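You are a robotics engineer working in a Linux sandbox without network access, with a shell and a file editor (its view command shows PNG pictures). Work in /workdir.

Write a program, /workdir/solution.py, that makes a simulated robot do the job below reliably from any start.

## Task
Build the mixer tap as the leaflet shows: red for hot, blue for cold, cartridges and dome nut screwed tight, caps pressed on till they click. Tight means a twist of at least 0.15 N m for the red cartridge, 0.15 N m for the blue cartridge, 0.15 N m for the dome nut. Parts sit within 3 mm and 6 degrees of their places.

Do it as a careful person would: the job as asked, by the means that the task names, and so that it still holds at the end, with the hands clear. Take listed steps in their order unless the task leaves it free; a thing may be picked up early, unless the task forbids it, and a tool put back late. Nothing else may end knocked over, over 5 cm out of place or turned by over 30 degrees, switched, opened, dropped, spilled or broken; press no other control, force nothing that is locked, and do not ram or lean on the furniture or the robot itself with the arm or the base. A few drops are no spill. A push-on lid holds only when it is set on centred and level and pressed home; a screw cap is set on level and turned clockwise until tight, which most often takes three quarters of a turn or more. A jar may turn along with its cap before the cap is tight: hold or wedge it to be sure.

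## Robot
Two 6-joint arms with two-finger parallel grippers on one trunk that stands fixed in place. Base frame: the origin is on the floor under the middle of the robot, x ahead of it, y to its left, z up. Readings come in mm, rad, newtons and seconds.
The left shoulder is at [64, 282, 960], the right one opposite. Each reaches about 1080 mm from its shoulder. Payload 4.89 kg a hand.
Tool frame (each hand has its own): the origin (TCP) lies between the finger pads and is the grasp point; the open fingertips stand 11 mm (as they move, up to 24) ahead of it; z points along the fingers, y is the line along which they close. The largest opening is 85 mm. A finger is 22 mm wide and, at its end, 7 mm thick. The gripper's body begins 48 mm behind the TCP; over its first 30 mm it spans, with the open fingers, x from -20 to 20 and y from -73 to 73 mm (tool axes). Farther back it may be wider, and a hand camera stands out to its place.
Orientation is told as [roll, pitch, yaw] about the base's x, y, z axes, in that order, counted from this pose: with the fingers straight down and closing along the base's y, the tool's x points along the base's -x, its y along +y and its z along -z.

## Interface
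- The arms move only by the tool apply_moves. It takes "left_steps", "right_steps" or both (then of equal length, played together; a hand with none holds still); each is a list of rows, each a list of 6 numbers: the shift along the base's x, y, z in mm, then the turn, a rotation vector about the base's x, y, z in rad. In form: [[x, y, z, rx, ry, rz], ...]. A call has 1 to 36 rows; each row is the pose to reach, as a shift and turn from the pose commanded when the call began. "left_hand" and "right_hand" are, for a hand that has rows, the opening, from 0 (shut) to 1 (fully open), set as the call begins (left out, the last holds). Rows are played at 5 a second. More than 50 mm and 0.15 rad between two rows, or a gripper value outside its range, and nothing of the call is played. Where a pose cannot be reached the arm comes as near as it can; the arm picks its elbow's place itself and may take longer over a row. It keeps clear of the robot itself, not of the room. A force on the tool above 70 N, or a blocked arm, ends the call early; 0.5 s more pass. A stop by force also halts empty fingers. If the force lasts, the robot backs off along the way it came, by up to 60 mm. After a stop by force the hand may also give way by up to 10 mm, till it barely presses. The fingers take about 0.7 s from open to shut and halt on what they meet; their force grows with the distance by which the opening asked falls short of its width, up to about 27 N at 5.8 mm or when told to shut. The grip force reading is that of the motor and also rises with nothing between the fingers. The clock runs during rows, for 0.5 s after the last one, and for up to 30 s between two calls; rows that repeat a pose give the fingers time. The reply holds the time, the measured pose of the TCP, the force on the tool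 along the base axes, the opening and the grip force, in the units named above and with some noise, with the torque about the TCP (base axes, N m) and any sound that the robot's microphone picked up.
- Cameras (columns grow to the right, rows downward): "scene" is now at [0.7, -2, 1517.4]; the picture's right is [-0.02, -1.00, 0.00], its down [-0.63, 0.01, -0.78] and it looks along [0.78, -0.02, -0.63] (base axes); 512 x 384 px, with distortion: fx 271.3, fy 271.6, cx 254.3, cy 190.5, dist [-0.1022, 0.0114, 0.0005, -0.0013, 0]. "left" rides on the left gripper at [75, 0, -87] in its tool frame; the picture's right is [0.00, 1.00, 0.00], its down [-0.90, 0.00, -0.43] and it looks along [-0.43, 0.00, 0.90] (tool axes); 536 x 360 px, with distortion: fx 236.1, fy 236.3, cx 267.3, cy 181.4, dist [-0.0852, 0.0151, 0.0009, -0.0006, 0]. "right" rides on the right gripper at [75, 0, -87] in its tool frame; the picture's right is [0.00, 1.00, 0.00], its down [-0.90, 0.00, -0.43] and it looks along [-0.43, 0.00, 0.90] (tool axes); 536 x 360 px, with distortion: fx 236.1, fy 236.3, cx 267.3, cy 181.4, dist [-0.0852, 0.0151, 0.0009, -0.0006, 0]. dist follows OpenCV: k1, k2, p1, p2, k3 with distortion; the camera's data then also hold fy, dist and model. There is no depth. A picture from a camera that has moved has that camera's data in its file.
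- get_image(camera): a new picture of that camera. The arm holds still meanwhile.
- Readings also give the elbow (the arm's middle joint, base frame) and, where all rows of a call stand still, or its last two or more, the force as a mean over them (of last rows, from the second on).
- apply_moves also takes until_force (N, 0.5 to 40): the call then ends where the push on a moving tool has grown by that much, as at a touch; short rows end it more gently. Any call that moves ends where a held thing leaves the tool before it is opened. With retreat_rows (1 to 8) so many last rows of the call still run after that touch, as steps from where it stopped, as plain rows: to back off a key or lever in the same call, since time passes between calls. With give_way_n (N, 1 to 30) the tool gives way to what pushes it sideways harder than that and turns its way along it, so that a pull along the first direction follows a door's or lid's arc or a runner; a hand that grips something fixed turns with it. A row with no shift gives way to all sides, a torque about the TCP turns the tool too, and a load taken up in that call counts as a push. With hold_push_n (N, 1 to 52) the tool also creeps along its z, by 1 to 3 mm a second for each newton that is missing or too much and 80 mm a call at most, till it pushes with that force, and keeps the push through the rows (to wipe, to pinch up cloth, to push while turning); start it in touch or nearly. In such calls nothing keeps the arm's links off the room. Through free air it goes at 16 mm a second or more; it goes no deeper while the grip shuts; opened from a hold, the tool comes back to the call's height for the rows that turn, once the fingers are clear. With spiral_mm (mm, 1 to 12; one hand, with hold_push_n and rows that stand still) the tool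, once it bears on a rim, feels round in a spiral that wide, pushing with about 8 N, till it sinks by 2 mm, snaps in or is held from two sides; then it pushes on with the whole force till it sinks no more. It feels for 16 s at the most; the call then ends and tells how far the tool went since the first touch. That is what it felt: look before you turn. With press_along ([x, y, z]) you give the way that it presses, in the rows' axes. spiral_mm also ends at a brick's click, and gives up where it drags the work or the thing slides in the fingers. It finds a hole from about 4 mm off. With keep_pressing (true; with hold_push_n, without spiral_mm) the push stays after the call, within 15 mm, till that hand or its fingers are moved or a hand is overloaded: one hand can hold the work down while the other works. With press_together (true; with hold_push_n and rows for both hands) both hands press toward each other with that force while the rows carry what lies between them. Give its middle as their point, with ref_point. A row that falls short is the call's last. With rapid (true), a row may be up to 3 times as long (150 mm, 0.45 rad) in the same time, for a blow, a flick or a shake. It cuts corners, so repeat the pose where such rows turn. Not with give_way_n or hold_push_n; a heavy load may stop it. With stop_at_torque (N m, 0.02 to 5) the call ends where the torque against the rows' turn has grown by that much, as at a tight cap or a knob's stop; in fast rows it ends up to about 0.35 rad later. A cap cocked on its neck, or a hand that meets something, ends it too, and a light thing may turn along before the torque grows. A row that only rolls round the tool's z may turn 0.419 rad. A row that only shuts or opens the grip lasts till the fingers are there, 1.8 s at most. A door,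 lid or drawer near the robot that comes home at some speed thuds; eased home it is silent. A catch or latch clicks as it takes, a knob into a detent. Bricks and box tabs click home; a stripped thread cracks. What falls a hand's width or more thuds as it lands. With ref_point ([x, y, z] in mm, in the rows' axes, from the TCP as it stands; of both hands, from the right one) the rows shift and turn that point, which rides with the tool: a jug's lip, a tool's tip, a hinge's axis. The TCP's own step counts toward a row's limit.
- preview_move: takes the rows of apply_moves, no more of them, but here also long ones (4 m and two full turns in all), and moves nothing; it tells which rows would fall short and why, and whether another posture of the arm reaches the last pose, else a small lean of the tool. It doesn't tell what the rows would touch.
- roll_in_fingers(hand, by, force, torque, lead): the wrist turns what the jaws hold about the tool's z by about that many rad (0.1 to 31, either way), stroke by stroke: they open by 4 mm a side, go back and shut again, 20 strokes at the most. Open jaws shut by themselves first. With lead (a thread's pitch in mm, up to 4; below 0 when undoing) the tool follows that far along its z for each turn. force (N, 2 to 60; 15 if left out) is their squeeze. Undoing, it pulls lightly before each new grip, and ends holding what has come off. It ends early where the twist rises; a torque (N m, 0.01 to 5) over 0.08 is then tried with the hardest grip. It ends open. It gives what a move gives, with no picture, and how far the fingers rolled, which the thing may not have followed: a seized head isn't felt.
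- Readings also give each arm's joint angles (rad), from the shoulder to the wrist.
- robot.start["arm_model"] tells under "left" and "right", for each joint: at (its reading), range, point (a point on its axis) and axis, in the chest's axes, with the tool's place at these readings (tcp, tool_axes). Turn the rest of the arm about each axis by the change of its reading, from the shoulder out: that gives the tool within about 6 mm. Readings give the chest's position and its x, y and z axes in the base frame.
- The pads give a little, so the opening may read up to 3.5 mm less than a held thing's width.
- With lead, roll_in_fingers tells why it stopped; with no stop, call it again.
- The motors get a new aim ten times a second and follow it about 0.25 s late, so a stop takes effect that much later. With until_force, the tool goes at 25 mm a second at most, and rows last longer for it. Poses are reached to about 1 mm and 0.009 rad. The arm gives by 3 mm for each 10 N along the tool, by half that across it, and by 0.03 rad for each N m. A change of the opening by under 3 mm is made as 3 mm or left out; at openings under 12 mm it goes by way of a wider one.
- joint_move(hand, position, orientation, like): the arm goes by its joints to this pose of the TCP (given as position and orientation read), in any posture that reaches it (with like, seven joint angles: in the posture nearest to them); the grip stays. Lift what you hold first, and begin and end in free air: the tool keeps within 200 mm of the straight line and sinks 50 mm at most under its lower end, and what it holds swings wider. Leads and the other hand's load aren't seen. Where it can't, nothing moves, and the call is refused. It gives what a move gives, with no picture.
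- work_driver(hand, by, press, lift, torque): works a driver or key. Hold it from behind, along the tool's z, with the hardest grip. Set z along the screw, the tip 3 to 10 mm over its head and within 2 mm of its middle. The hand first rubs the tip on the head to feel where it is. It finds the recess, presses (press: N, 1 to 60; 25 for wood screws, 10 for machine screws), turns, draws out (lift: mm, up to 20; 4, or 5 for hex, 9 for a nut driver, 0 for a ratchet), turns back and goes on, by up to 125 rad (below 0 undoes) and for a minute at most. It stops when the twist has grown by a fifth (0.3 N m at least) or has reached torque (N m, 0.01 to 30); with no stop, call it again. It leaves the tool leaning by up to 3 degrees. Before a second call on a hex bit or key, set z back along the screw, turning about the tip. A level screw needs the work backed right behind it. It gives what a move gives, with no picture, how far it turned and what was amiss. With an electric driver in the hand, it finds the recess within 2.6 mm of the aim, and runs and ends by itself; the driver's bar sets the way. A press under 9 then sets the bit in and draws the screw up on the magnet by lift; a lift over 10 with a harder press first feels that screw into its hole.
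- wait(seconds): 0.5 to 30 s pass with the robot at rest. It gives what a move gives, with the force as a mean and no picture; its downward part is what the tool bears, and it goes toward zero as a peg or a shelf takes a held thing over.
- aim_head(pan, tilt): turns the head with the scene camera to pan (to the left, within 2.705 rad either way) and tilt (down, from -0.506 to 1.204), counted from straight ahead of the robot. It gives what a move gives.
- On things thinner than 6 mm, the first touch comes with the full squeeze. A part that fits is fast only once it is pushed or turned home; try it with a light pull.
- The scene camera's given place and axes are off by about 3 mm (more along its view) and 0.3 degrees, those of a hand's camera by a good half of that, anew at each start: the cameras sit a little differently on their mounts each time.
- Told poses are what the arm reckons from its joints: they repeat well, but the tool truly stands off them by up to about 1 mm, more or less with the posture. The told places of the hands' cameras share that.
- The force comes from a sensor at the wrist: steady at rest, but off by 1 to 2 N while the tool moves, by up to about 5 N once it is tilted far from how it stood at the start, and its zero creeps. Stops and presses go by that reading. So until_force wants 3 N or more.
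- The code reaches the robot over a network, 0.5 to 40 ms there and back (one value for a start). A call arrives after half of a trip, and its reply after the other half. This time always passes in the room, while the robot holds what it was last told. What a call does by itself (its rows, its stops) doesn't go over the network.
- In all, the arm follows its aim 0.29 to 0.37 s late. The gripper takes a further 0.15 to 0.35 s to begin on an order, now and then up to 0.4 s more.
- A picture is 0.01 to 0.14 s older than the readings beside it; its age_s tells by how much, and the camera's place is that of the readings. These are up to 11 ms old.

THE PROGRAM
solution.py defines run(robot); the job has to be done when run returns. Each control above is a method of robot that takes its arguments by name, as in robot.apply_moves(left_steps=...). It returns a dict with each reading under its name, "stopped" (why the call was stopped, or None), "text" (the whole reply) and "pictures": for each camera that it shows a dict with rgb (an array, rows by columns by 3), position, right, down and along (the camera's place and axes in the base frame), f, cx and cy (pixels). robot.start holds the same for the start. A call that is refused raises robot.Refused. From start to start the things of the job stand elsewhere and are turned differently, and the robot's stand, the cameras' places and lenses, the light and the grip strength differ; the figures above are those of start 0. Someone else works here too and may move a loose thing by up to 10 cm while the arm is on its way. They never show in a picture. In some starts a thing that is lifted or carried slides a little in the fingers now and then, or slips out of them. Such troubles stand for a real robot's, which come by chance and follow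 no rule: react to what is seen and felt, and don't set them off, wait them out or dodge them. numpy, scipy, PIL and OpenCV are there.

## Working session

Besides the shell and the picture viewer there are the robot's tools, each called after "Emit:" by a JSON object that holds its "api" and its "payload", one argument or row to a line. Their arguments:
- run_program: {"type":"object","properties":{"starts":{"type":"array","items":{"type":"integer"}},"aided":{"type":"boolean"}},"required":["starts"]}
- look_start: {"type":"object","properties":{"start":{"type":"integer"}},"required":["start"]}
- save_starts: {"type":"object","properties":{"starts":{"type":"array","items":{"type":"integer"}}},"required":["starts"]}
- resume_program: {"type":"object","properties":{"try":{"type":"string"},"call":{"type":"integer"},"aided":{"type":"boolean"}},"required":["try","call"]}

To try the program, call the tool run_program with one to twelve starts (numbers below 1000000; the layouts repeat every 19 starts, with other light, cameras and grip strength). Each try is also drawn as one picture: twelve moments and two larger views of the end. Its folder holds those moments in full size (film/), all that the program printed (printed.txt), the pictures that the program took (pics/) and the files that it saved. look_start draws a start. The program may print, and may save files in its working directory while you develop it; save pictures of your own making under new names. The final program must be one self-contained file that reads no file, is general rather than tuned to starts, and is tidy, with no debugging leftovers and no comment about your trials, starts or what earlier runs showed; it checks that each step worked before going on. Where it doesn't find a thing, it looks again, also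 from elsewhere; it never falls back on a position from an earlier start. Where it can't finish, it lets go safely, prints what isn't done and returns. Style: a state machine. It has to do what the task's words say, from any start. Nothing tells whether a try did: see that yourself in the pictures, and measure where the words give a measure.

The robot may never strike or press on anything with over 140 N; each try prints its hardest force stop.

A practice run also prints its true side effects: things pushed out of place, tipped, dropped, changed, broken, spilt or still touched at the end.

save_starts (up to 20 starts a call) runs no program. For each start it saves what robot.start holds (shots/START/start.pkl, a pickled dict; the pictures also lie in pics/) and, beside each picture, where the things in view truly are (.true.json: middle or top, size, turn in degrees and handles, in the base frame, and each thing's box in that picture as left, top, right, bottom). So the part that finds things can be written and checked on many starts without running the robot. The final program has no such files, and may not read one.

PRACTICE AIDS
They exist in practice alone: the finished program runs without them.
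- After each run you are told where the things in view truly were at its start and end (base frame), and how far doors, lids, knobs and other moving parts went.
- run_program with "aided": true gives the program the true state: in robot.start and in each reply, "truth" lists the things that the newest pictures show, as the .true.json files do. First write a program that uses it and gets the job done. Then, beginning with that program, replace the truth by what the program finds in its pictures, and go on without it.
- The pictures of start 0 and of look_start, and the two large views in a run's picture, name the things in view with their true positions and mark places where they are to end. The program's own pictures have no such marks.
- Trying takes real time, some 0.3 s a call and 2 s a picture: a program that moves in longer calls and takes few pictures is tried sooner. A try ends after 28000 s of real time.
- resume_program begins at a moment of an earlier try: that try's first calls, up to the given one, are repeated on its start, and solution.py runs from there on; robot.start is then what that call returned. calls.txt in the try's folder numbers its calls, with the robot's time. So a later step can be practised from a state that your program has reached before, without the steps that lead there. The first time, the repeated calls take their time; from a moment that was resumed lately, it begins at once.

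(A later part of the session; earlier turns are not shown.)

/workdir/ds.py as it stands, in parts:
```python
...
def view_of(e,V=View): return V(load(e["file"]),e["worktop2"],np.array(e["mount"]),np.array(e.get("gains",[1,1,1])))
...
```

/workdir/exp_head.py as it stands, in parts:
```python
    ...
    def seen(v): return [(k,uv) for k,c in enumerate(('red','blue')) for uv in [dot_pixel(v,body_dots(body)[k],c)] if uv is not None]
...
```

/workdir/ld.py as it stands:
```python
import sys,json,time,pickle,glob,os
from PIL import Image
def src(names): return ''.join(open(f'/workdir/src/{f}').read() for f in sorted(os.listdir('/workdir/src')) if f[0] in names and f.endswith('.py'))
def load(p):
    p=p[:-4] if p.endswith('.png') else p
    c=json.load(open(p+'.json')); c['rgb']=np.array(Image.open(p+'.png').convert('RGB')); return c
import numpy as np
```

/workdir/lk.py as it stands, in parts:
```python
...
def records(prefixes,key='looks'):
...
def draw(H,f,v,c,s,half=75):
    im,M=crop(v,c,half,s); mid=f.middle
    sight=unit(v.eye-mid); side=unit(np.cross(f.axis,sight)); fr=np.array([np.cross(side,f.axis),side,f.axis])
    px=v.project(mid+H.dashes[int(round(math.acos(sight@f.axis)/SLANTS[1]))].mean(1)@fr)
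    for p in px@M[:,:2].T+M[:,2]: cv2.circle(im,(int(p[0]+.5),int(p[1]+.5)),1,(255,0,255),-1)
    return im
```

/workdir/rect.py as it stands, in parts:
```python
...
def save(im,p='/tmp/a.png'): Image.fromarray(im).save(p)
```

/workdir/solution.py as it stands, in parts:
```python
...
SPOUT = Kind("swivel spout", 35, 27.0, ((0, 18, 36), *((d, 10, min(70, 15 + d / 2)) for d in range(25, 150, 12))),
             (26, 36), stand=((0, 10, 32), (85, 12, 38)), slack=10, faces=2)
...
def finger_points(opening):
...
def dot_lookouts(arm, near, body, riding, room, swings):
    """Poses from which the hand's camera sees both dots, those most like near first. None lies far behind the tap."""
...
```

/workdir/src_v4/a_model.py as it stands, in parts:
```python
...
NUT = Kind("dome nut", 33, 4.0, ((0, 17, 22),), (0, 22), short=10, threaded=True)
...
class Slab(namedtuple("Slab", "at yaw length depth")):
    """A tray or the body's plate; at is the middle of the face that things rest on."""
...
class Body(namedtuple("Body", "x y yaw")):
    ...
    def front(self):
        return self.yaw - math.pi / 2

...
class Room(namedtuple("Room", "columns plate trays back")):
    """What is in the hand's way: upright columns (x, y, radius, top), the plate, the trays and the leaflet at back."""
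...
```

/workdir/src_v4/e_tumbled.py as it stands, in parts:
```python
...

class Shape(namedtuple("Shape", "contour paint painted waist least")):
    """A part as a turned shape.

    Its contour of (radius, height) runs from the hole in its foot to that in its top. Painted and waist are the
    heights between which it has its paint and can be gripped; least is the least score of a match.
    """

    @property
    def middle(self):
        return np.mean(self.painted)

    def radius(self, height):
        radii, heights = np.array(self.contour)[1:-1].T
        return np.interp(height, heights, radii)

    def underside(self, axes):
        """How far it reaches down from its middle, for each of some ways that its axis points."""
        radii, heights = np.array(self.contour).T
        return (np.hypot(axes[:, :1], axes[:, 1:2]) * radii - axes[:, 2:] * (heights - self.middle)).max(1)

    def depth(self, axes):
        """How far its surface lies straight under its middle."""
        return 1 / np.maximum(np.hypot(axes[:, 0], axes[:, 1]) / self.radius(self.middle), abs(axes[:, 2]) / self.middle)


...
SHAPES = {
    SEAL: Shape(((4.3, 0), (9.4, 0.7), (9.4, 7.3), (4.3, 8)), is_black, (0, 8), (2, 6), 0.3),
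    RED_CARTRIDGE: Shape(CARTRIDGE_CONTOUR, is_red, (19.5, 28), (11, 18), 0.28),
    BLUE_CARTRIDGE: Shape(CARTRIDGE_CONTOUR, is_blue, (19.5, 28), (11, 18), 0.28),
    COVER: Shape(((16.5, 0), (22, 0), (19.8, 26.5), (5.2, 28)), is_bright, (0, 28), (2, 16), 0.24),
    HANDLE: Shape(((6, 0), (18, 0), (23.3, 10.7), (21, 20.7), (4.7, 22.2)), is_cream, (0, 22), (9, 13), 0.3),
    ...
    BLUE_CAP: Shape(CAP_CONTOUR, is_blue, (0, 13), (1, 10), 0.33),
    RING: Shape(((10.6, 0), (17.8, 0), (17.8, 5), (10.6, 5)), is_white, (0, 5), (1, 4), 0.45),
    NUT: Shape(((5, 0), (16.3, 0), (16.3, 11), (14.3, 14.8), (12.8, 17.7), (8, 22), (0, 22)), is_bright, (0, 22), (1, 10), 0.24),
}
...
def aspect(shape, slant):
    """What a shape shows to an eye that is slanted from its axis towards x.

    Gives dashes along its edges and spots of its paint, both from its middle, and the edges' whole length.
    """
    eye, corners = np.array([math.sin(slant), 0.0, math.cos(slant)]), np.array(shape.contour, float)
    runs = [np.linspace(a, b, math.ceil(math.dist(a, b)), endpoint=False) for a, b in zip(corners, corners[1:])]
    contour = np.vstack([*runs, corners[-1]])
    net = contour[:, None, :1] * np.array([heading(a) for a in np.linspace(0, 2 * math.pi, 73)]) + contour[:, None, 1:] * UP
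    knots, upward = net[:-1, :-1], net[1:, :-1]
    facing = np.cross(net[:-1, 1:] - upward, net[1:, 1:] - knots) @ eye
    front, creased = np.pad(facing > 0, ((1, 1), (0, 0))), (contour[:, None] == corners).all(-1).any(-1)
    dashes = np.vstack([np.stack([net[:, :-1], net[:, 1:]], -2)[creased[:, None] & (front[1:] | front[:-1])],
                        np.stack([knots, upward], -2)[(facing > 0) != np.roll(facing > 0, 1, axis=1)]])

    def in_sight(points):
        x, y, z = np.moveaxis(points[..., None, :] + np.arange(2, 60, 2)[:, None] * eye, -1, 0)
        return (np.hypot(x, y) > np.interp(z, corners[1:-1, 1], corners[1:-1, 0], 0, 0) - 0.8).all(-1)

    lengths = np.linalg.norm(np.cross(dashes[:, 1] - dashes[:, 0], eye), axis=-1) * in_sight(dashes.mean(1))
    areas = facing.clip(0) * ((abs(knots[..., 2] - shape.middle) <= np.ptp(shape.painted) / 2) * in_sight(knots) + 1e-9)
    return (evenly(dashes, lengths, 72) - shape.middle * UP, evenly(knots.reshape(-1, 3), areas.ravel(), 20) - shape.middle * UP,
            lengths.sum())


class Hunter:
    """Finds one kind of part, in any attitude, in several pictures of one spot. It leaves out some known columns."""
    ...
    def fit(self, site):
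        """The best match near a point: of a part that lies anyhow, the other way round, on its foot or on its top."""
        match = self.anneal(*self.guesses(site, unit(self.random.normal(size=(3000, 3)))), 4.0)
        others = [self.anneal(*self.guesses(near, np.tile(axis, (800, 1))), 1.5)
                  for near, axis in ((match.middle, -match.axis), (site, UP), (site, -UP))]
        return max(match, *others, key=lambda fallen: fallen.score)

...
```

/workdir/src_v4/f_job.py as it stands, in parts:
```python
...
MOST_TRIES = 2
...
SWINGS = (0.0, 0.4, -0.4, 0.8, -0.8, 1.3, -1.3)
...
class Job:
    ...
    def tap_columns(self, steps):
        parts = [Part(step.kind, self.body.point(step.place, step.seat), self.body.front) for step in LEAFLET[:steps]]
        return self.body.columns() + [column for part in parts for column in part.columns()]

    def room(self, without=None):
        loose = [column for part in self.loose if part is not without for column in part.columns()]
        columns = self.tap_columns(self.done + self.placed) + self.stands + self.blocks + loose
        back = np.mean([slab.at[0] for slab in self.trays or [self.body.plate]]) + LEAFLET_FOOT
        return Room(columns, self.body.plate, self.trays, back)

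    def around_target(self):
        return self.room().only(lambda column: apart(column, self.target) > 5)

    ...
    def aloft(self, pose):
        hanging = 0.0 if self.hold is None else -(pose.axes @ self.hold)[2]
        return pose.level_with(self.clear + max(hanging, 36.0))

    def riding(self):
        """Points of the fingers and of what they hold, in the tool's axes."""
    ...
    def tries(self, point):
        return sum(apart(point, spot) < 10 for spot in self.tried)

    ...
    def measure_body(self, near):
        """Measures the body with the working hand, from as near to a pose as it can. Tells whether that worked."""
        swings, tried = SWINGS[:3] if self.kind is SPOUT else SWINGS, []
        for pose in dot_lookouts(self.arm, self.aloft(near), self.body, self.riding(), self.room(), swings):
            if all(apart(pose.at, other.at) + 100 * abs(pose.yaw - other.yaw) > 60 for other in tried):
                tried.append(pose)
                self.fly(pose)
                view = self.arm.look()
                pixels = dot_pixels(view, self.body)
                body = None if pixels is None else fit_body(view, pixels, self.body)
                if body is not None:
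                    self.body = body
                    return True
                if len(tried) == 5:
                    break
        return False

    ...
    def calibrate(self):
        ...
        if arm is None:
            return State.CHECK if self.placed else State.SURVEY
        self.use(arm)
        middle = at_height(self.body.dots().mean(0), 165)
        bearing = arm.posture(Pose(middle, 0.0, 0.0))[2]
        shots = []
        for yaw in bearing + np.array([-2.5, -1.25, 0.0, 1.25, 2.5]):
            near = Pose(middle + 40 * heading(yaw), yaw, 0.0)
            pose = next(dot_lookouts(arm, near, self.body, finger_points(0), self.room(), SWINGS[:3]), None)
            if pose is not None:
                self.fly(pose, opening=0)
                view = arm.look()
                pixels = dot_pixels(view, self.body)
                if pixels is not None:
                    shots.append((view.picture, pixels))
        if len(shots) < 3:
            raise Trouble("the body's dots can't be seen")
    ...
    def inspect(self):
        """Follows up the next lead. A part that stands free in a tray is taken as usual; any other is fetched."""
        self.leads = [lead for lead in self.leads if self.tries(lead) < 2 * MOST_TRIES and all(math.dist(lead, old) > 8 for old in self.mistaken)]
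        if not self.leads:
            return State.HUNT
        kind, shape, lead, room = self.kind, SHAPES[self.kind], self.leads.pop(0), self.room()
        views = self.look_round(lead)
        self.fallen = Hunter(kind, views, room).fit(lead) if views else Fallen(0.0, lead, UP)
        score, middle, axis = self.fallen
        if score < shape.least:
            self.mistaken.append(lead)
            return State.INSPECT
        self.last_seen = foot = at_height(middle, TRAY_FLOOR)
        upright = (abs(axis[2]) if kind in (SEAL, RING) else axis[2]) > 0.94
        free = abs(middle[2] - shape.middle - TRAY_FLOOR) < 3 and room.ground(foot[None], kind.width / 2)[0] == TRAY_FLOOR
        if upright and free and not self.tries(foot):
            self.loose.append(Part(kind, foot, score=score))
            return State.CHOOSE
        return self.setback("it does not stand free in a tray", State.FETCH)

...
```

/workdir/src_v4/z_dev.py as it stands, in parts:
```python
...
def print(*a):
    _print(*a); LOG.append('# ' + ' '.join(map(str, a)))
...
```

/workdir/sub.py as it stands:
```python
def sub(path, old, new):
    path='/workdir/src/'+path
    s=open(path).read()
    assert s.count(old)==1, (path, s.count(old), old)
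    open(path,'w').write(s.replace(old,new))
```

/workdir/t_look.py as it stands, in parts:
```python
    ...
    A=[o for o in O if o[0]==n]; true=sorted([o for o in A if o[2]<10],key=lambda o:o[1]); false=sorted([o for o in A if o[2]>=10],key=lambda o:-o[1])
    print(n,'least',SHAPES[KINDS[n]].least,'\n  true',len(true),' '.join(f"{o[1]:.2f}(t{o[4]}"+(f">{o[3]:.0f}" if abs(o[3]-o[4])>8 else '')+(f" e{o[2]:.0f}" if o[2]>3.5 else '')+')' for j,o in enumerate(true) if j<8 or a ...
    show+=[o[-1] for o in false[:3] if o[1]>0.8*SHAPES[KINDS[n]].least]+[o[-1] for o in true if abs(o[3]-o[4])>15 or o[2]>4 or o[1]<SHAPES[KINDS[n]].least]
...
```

View /workdir/pics/t.png

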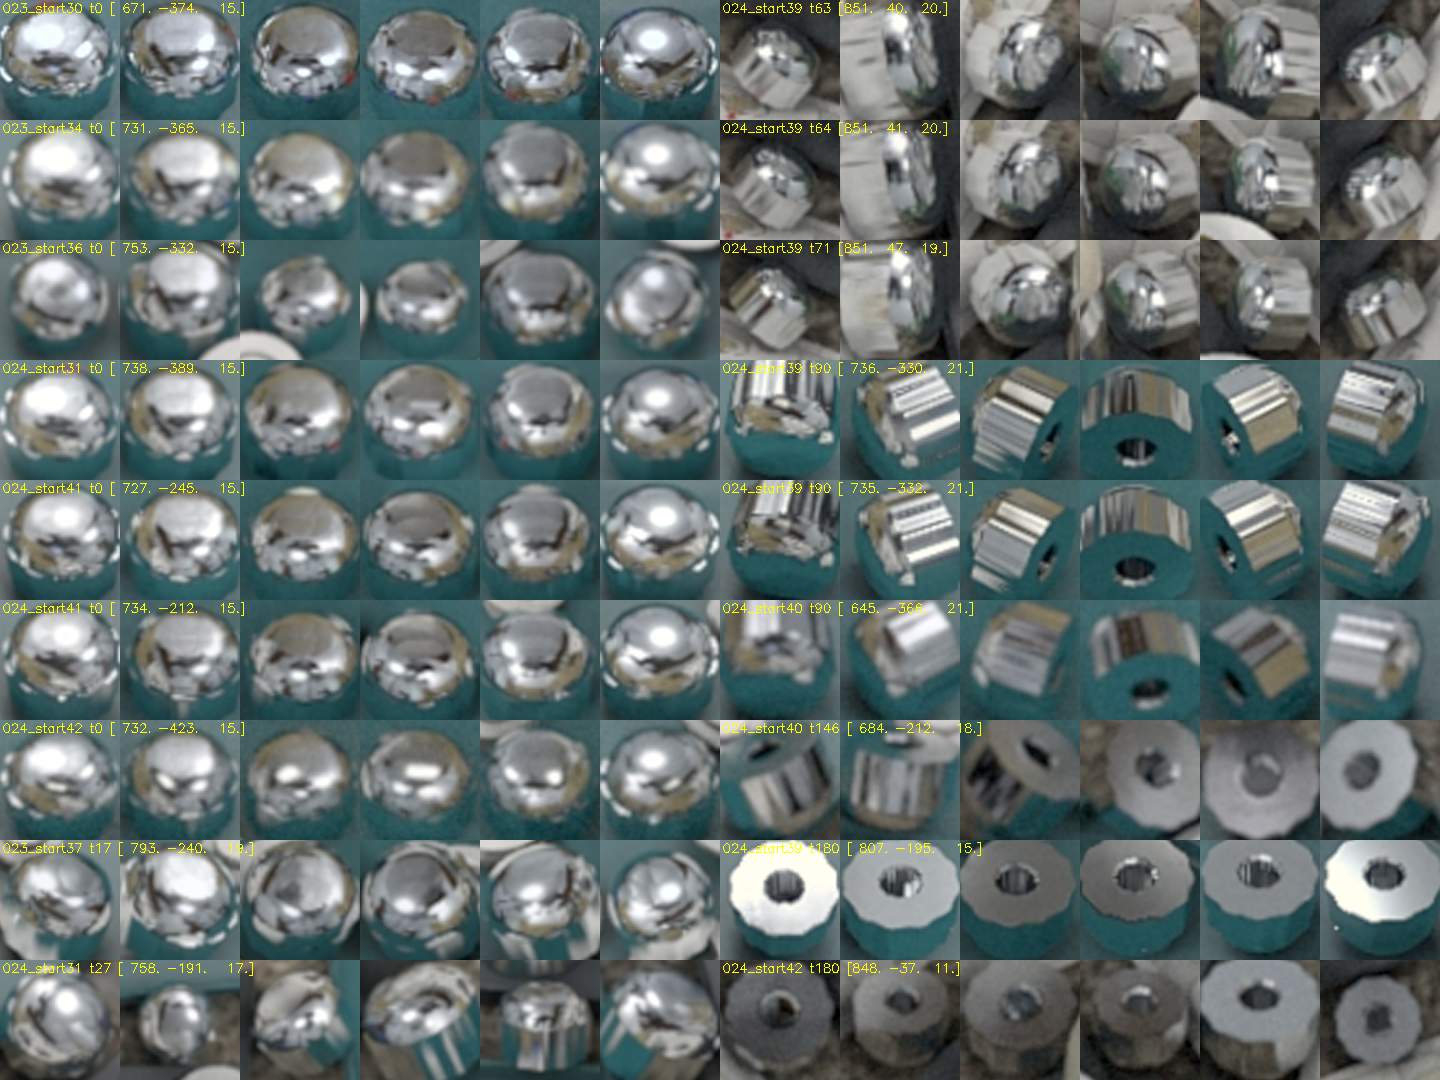

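```bash
cd /workdir && export OMP_NUM_THREADS=1 OPENBLAS_NUM_THREADS=1 && cat pj.py | head -30; time python t_look.py 023,024 "seal,cartridge,cover,handle,ring,nut" 2>&1 | cut -c1-420
```

```text
# helper: list pictures of a run in order with their pics.json entry
from ld import *
import numpy as np
def pics(run):
    d=f'/workdir/runs/{run}'
    J=json.load(open(d+'/pics.json'))
    files=sorted([f for f in os.listdir(d+'/pics') if f.endswith('.png') and not f.startswith('000_')],key=lambda f:int(f.split('_')[0]))
    out=[]; k=0
    for f in files:
        c=json.load(open(d+'/pics/'+f[:-4]+'.json'))
        for i in range(k,len(J)):
            e=J[str(i)]
            if e['camera'] in f and (e['camera']=='scene' or np.linalg.norm(np.array(e['at'])+[0,0,e['worktop']]+np.array(e['axes'])@[75,0,-87]-c['position'])<6):
                e['file']=d+'/pics/'+f; e['i']=i; e['run']=run; out.append(e); k=i+1; break
    return out
blue cartridge least 0.28 
  true 2 0.42(t0) 0.42(t0) 
  false 0 
blue handle cap least 0.33 
  true 3 0.53(t0) 0.55(t0) 0.56(t0) 
  false 0 
chrome cover least 0.24 
  true 23 0.19(t180>129 e7) 0.32(t92) 0.33(t92) 0.36(t0) 0.36(t0) 0.37(t0) 0.38(t0) 0.38(t180) 
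  false 31 0.21(n6 z36) 0.20(n6 z37) 0.19(n6 z33) 0.16(n6 z22) 0.15(n6 z22) 0.15(n6 z30) 0.15(n6 z22) 0.15(n6 z40)
dome nut least 0.24 
  true 25 0.19(t90) 0.21(t90>42 e7) 0.21(t90>71 e6) 0.22(t90>43 e5) 0.25(t71>2 e6) 0.26(t63>172 e7) 0.26(t64>169 e8) 0.28(t0>9) 0.30(t0>15) 
  false 115 0.28(n6 z14) 0.28(n6 z14) 0.27(n6 z14) 0.27(n6 z14) 0.27(n6 z14) 0.26(n6 z20) 0.26(n6 z14) 0.26(n6 z14)
glide ring least 0.45 
  true 17 0.46(t40) 0.47(t40) 0.48(t40) 0.48(t0) 0.58(t0) 0.60(t0) 0.62(t0) 0.66(t0) 
  false 17 0.47(n6 z17) 0.45(n6 z18) 0.45(n6 z18) 0.45(n6 z18) 0.37(n6 z18) 0.28(n6 z11) 0.27(n6 z33) 0.27(n2 z26)
red cartridge least 0.28 
  true 11 0.36(t0) 0.36(t103) 0.37(t0) 0.41(t86) 0.41(t87) 0.42(t86) 0.42(t87) 0.43(t0) 
  false 1 0.16(n6 z12)
red handle cap least 0.33 
  true 17 0.40(t90) 0.41(t90) 0.41(t90) 0.41(t90) 0.51(t90) 0.52(t0) 0.52(t0) 0.53(t0) 
  false 2 0.30(n6 z17) 0.11(n6 z38)
rubber seal least 0.3 
  true 16 0.34(t0) 0.43(t64) 0.48(t0) 0.50(t59) 0.52(t0) 0.55(t0) 0.56(t0) 0.57(t0) 
  false 17 0.29(n5 z23) 0.27(n6 z8) 0.26(n6 z9) 0.25(n6 z10) 0.25(n2 z8) 0.24(n2 z9) 0.23(n2 z9) 0.23(n6 z8)
tap handle least 0.3 
  true 23 0.41(t90) 0.44(t64) 0.45(t0) 0.45(t0) 0.46(t0) 0.46(t0) 0.46(t50) 0.46(t0) 
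  false 0 
real	7m32.082s
user	14m37.748s
sys	0m12.991s
```

```bash
cd /workdir && export OMP_NUM_THREADS=1 OPENBLAS_NUM_THREADS=1 && python - <<'E'
from sub import sub
sub('e_tumbled.py','''class Shape(namedtuple("Shape", "contour paint painted waist least")):''','''class Shape(namedtuple("Shape", "contour paint painted waist least flutes", defaults=(0,))):''')
sub('e_tumbled.py','''    dashes = np.vstack([np.stack([net[:, :-1], net[:, 1:]], -2)[creased[:, None] & (front[1:] | front[:-1])],
                        np.stack([knots, upward], -2)[(facing > 0) != np.roll(facing > 0, 1, axis=1)]])
''','''    fluted = (contour[1:, :1] == corners[:, 0].max()) & (np.arange(72) * shape.flutes % 72 < shape.flutes) & (facing > 0)
    dashes = np.vstack([np.stack([net[:, :-1], net[:, 1:]], -2)[creased[:, None] & (front[1:] | front[:-1])],
                        np.stack([knots, upward], -2)[fluted | ((facing > 0) != np.roll(facing > 0, 1, axis=1))]])
''')
E
cat > t_nut.py <<'E'
from lk import *
import os
if os.path.exists('nutset.pkl'): R=pickle.load(open('nutset.pkl','rb'))
else:
    R=[]; seen=[]
    for L in records(['023','024']):
        if 'nut' not in L['name']: continue
        d=min([math.dist(t['c'],L['lead']) for t in L['T']],default=999); s=float(L['msg'].split('] s')[1][:4])
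        if any(r==L['run'] and math.dist(p,L['lead'])<6 for r,p in seen): continue
        if d<15 or s>0.165:
            seen.append((L['run'],L['lead'])); R.append(dict(E=L['E'],run=L['run'],lead=L['lead'],T=L['T'],room=(L['room'].columns,tuple(L['room'].plate),[tuple(t) for t in L['room'].trays],L['room'].back)))
    pickle.dump(R,open('nutset.pkl','wb'))
VAR=[]
exec(open(sys.argv[1]).read())
def one(i):
    L=R[i]; k=NUT; V=[view_of(e) for e in L['E']]; c,p,t,b=L['room']; room=Room(c,Slab(*p),[Slab(*x) for x in t],b); out=[]
    for name,shape in VAR:
        SHAPES[NUT]=shape
        H=Hunter(k,V,room); f=H.fit(np.array(L['lead']))
        c=f.middle+f.axis*(k.height/2-H.shape.middle); t=min(L['T'],key=lambda t:math.dist(t['c'],c),default=None)
        tilt=math.degrees(math.acos(f.axis[2])); err=math.dist(t['c'],c) if t else 999; tt=t['tilt'] if t else 0
        ims=[draw(H,f,v,c,2.0) for v in V[:5:2]]; im=np.hstack(ims+[ims[0]*0]*(3-len(ims))); cv2.putText(im,f"{L['run'][1:3]}/{L['run'][-2:]} s{f.score:.2f} t{tt}>{tilt:.0f} e{err:.0f}",(2,12),0,.45,(255,255,0),1)
        out.append((k.name,f.score,err,tilt,tt,len(V),L['run'],c,im))
    return out
with Pool(2) as P: OO=P.map(one,range(len(R)))
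for j,(name,_) in enumerate(VAR):
    A=[o[j] for o in OO]; true=sorted([o for o in A if o[2]<12],key=lambda o:o[4]); false=sorted([o for o in A if o[2]>=12],key=lambda o:-o[1])
    print(name,'\n  true',len(true),' '.join(f"{o[1]:.2f}(t{o[4]}"+(f">{o[3]:.0f}" if abs(o[3]-o[4])>8 else '')+(f" e{o[2]:.0f}" if o[2]>3.0 else '')+')' for j,o in enumerate(true)),'\n  false',len(false),' '.join(f"{o[1]:.2f}(n{o[5]} z{o[7][2]:.0f})" for o in false[:12]))
show=[o[-1] for o in false[:9]]+[o[-1] for o in true[-12:]]+[o[-1] for o in true[:3]]
while len(show)%3: show.append(show[0]*0)
Image.fromarray(np.vstack([np.hstack(show[i:i+3]) for i in range(0,len(show),3)])).save('pics/t.png')
E
cat > v1.py <<'E'
S=SHAPES[NUT]
VAR=[('old+flutes12',S._replace(flutes=12)),
('c15 f12',S._replace(flutes=12,contour=((5,0),(16.3,0),(16.3,14),(12.8,17.7),(0,22)))),
('c15 f18',S._replace(flutes=18,contour=((5,0),(16.3,0),(16.3,14.5),(14,15),(12,18.5),(0,22)))),]
E
time python t_nut.py v1.py
```

```text
old+flutes12 
  true 21 0.28(t0>9) 0.26(t0>14) 0.26(t0>9) 0.29(t0) 0.29(t0) 0.27(t0) 0.26(t0) 0.27(t0) 0.28(t0) 0.26(t0>10) 0.30(t17) 0.30(t27>17 e4) 0.23(t63>28 e4) 0.24(t71>106 e10) 0.23(t90) 0.20(t90>42 e6) 0.21(t90) 0.19(t133>88 e4) 0.27(t146) 0.31(t180) 0.26(t180>169) 
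  false 32 0.26(n6 z14) 0.25(n6 z14) 0.25(n6 z17) 0.23(n6 z47) 0.22(n4 z24) 0.22(n4 z24) 0.22(n6 z18) 0.21(n4 z26) 0.20(n6 z18) 0.19(n6 z20) 0.19(n3 z26) 0.19(n6 z19)
c15 f12 
  true 21 0.27(t0) 0.26(t0>8) 0.26(t0>9) 0.27(t0) 0.28(t0>8) 0.28(t0) 0.26(t0) 0.28(t0) 0.27(t0) 0.26(t0>10) 0.30(t17) 0.31(t27>18) 0.26(t63>116 e8) 0.26(t71) 0.26(t90) 0.25(t90) 0.24(t90) 0.20(t133) 0.28(t146) 0.35(t180) 0.28(t180) 
  false 32 0.27(n6 z14) 0.27(n6 z14) 0.25(n6 z20) 0.23(n6 z46) 0.23(n4 z28) 0.23(n4 z29) 0.21(n4 z28) 0.20(n6 z18) 0.20(n6 z21) 0.20(n6 z42) 0.19(n6 z18) 0.19(n3 z28)
c15 f18 
  true 21 0.27(t0) 0.25(t0>10) 0.25(t0) 0.27(t0) 0.28(t0) 0.27(t0) 0.26(t0) 0.26(t0) 0.27(t0) 0.26(t0) 0.29(t17) 0.31(t27>14 e3) 0.25(t63>118 e8) 0.26(t71) 0.25(t90>80) 0.24(t90) 0.22(t90) 0.19(t133>141) 0.27(t146) 0.29(t180) 0.24(t180) 
  false 32 0.27(n4 z28) 0.25(n4 z29) 0.24(n4 z30) 0.24(n6 z14) 0.24(n6 z19) 0.24(n6 z15) 0.22(n6 z46) 0.22(n3 z26) 0.21(n6 z37) 0.20(n6 z20) 0.19(n3 z29) 0.18(n6 z21)
real	3m59.532s
user	7m19.286s
sys	0m10.008s
```

View /workdir/pics/t.png

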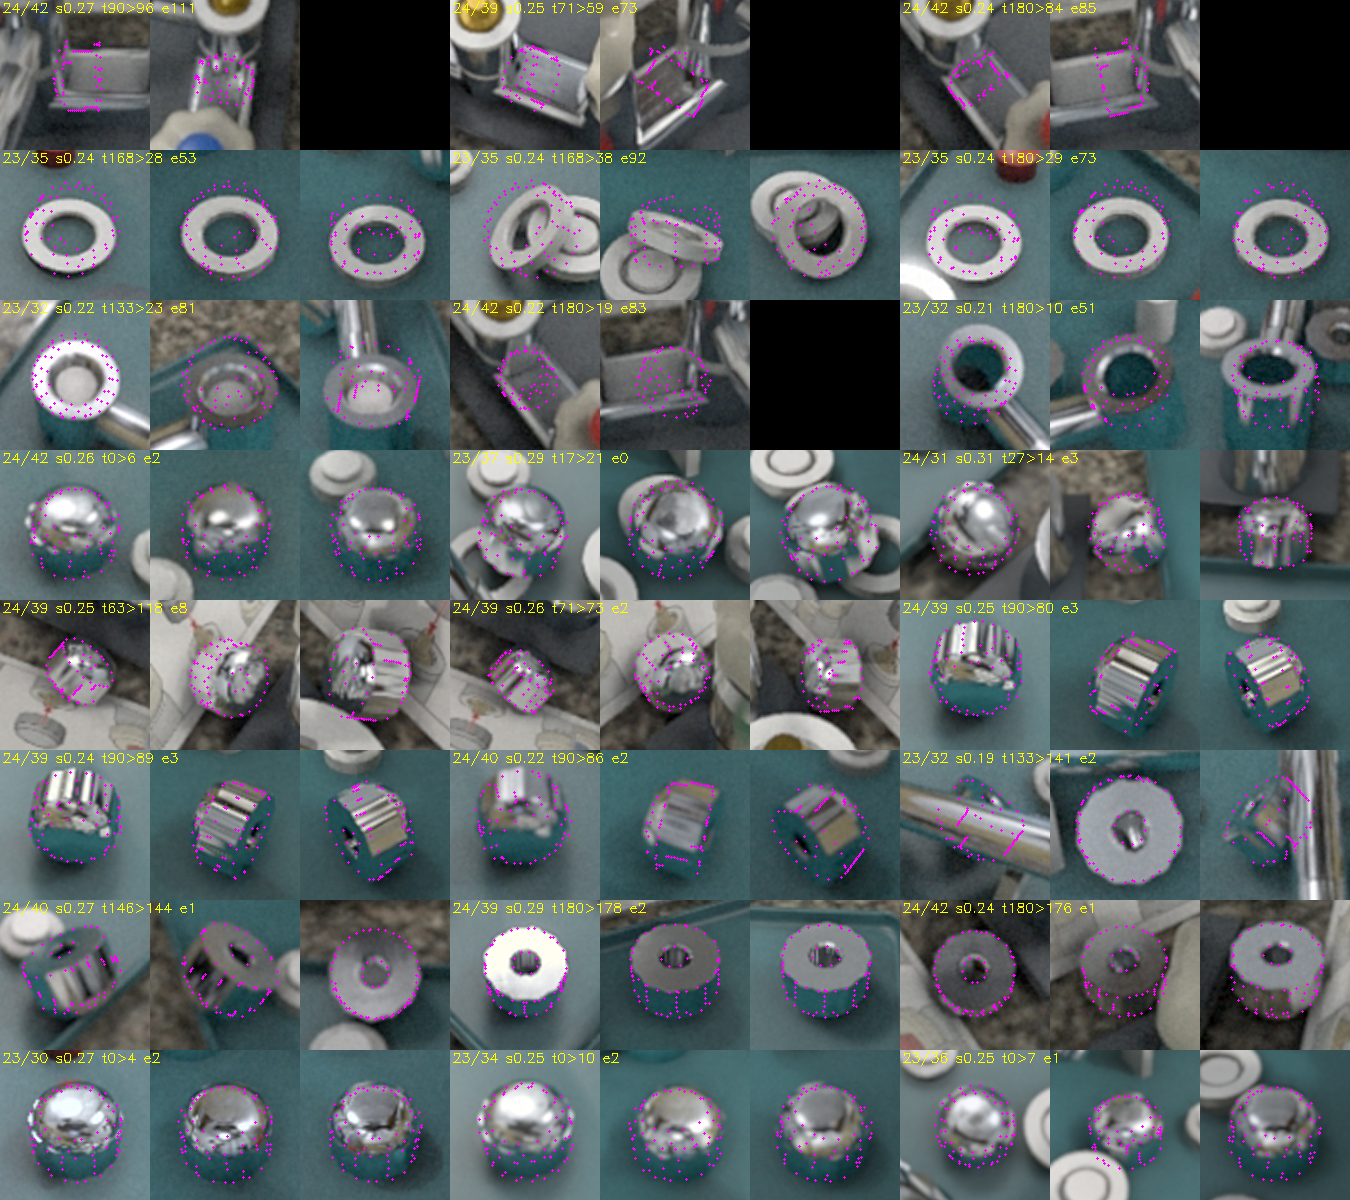

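```bash
cd /workdir && export OMP_NUM_THREADS=1 OPENBLAS_NUM_THREADS=1 && python - <<'E'
from sub import sub
sub('e_tumbled.py','''    NUT: Shape(((5, 0), (16.3, 0), (16.3, 11), (14.3, 14.8), (12.8, 17.7), (8, 22), (0, 22)), is_bright, (0, 22), (1, 10), 0.24),''',
'''    NUT: Shape(((5, 0), (16.3, 0), (16.3, 14), (12.8, 17.7), (0, 22)), is_bright, (0, 22), (2, 12), 0.21, flutes=12),''')
sub('e_tumbled.py','''(0, 5), (1, 4), 0.45),''','''(0, 5), (1, 4), 0.4),''')
sub('e_tumbled.py','''    heights between which it has its paint and can be gripped; least is the least score of a match.
''','''    heights between which it has its paint and can be gripped; least is the least score of a match. Flutes run
    along its widest stretch.
''')
sub('f_job.py','''        swings, tried = SWINGS[:3] if self.kind is SPOUT else SWINGS, []
        for pose in dot_lookouts(self.arm, self.aloft(near), self.body, self.riding(), self.room(), swings):''',
'''        swings, tried = SWINGS[:3] if self.kind is SPOUT else SWINGS, []
        for pose in dot_lookouts(self.arm, self.aloft(near), self.body, self.riding(), self.tap_alone(), swings):''')
sub('f_job.py','''finger_points(0), self.room(), SWINGS[:3]), None)''','''finger_points(0), self.tap_alone(), SWINGS[:3]), None)''')
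sub('f_job.py','''    def around_target(self):''','''    def tap_alone(self):
        return self.room()._replace(columns=self.tap_columns(self.done + self.placed))

    def around_target(self):''')
sub('f_job.py','''        self.leads = [lead for lead in self.leads if self.tries(lead) < 2 * MOST_TRIES and all(math.dist(lead, old) > 8 for old in self.mistaken)]
''','''        self.leads = [lead for lead in self.leads
                      if self.tries(lead) < 2 * MOST_TRIES and all(math.dist(lead, old) > 8 for old in self.mistaken)]
''')
E
./build.sh final; awk 'length>125{print FILENAME": "FNR": "length}' src/[a-f]*.py; wc solution.py; python -m pyflakes solution.py 2>&1 | head; ./build.sh dev
```

```text
src/a_model.py: 131: 129
src/a_model.py: 188: 137
src/c_see.py: 180: 137
src/c_see.py: 182: 128
src/d_plan.py: 43: 127
src/e_tumbled.py: 86: 129
src/e_tumbled.py: 227: 130
 1943 11488 94570 solution.py
python3.13: No module named pyflakes
```

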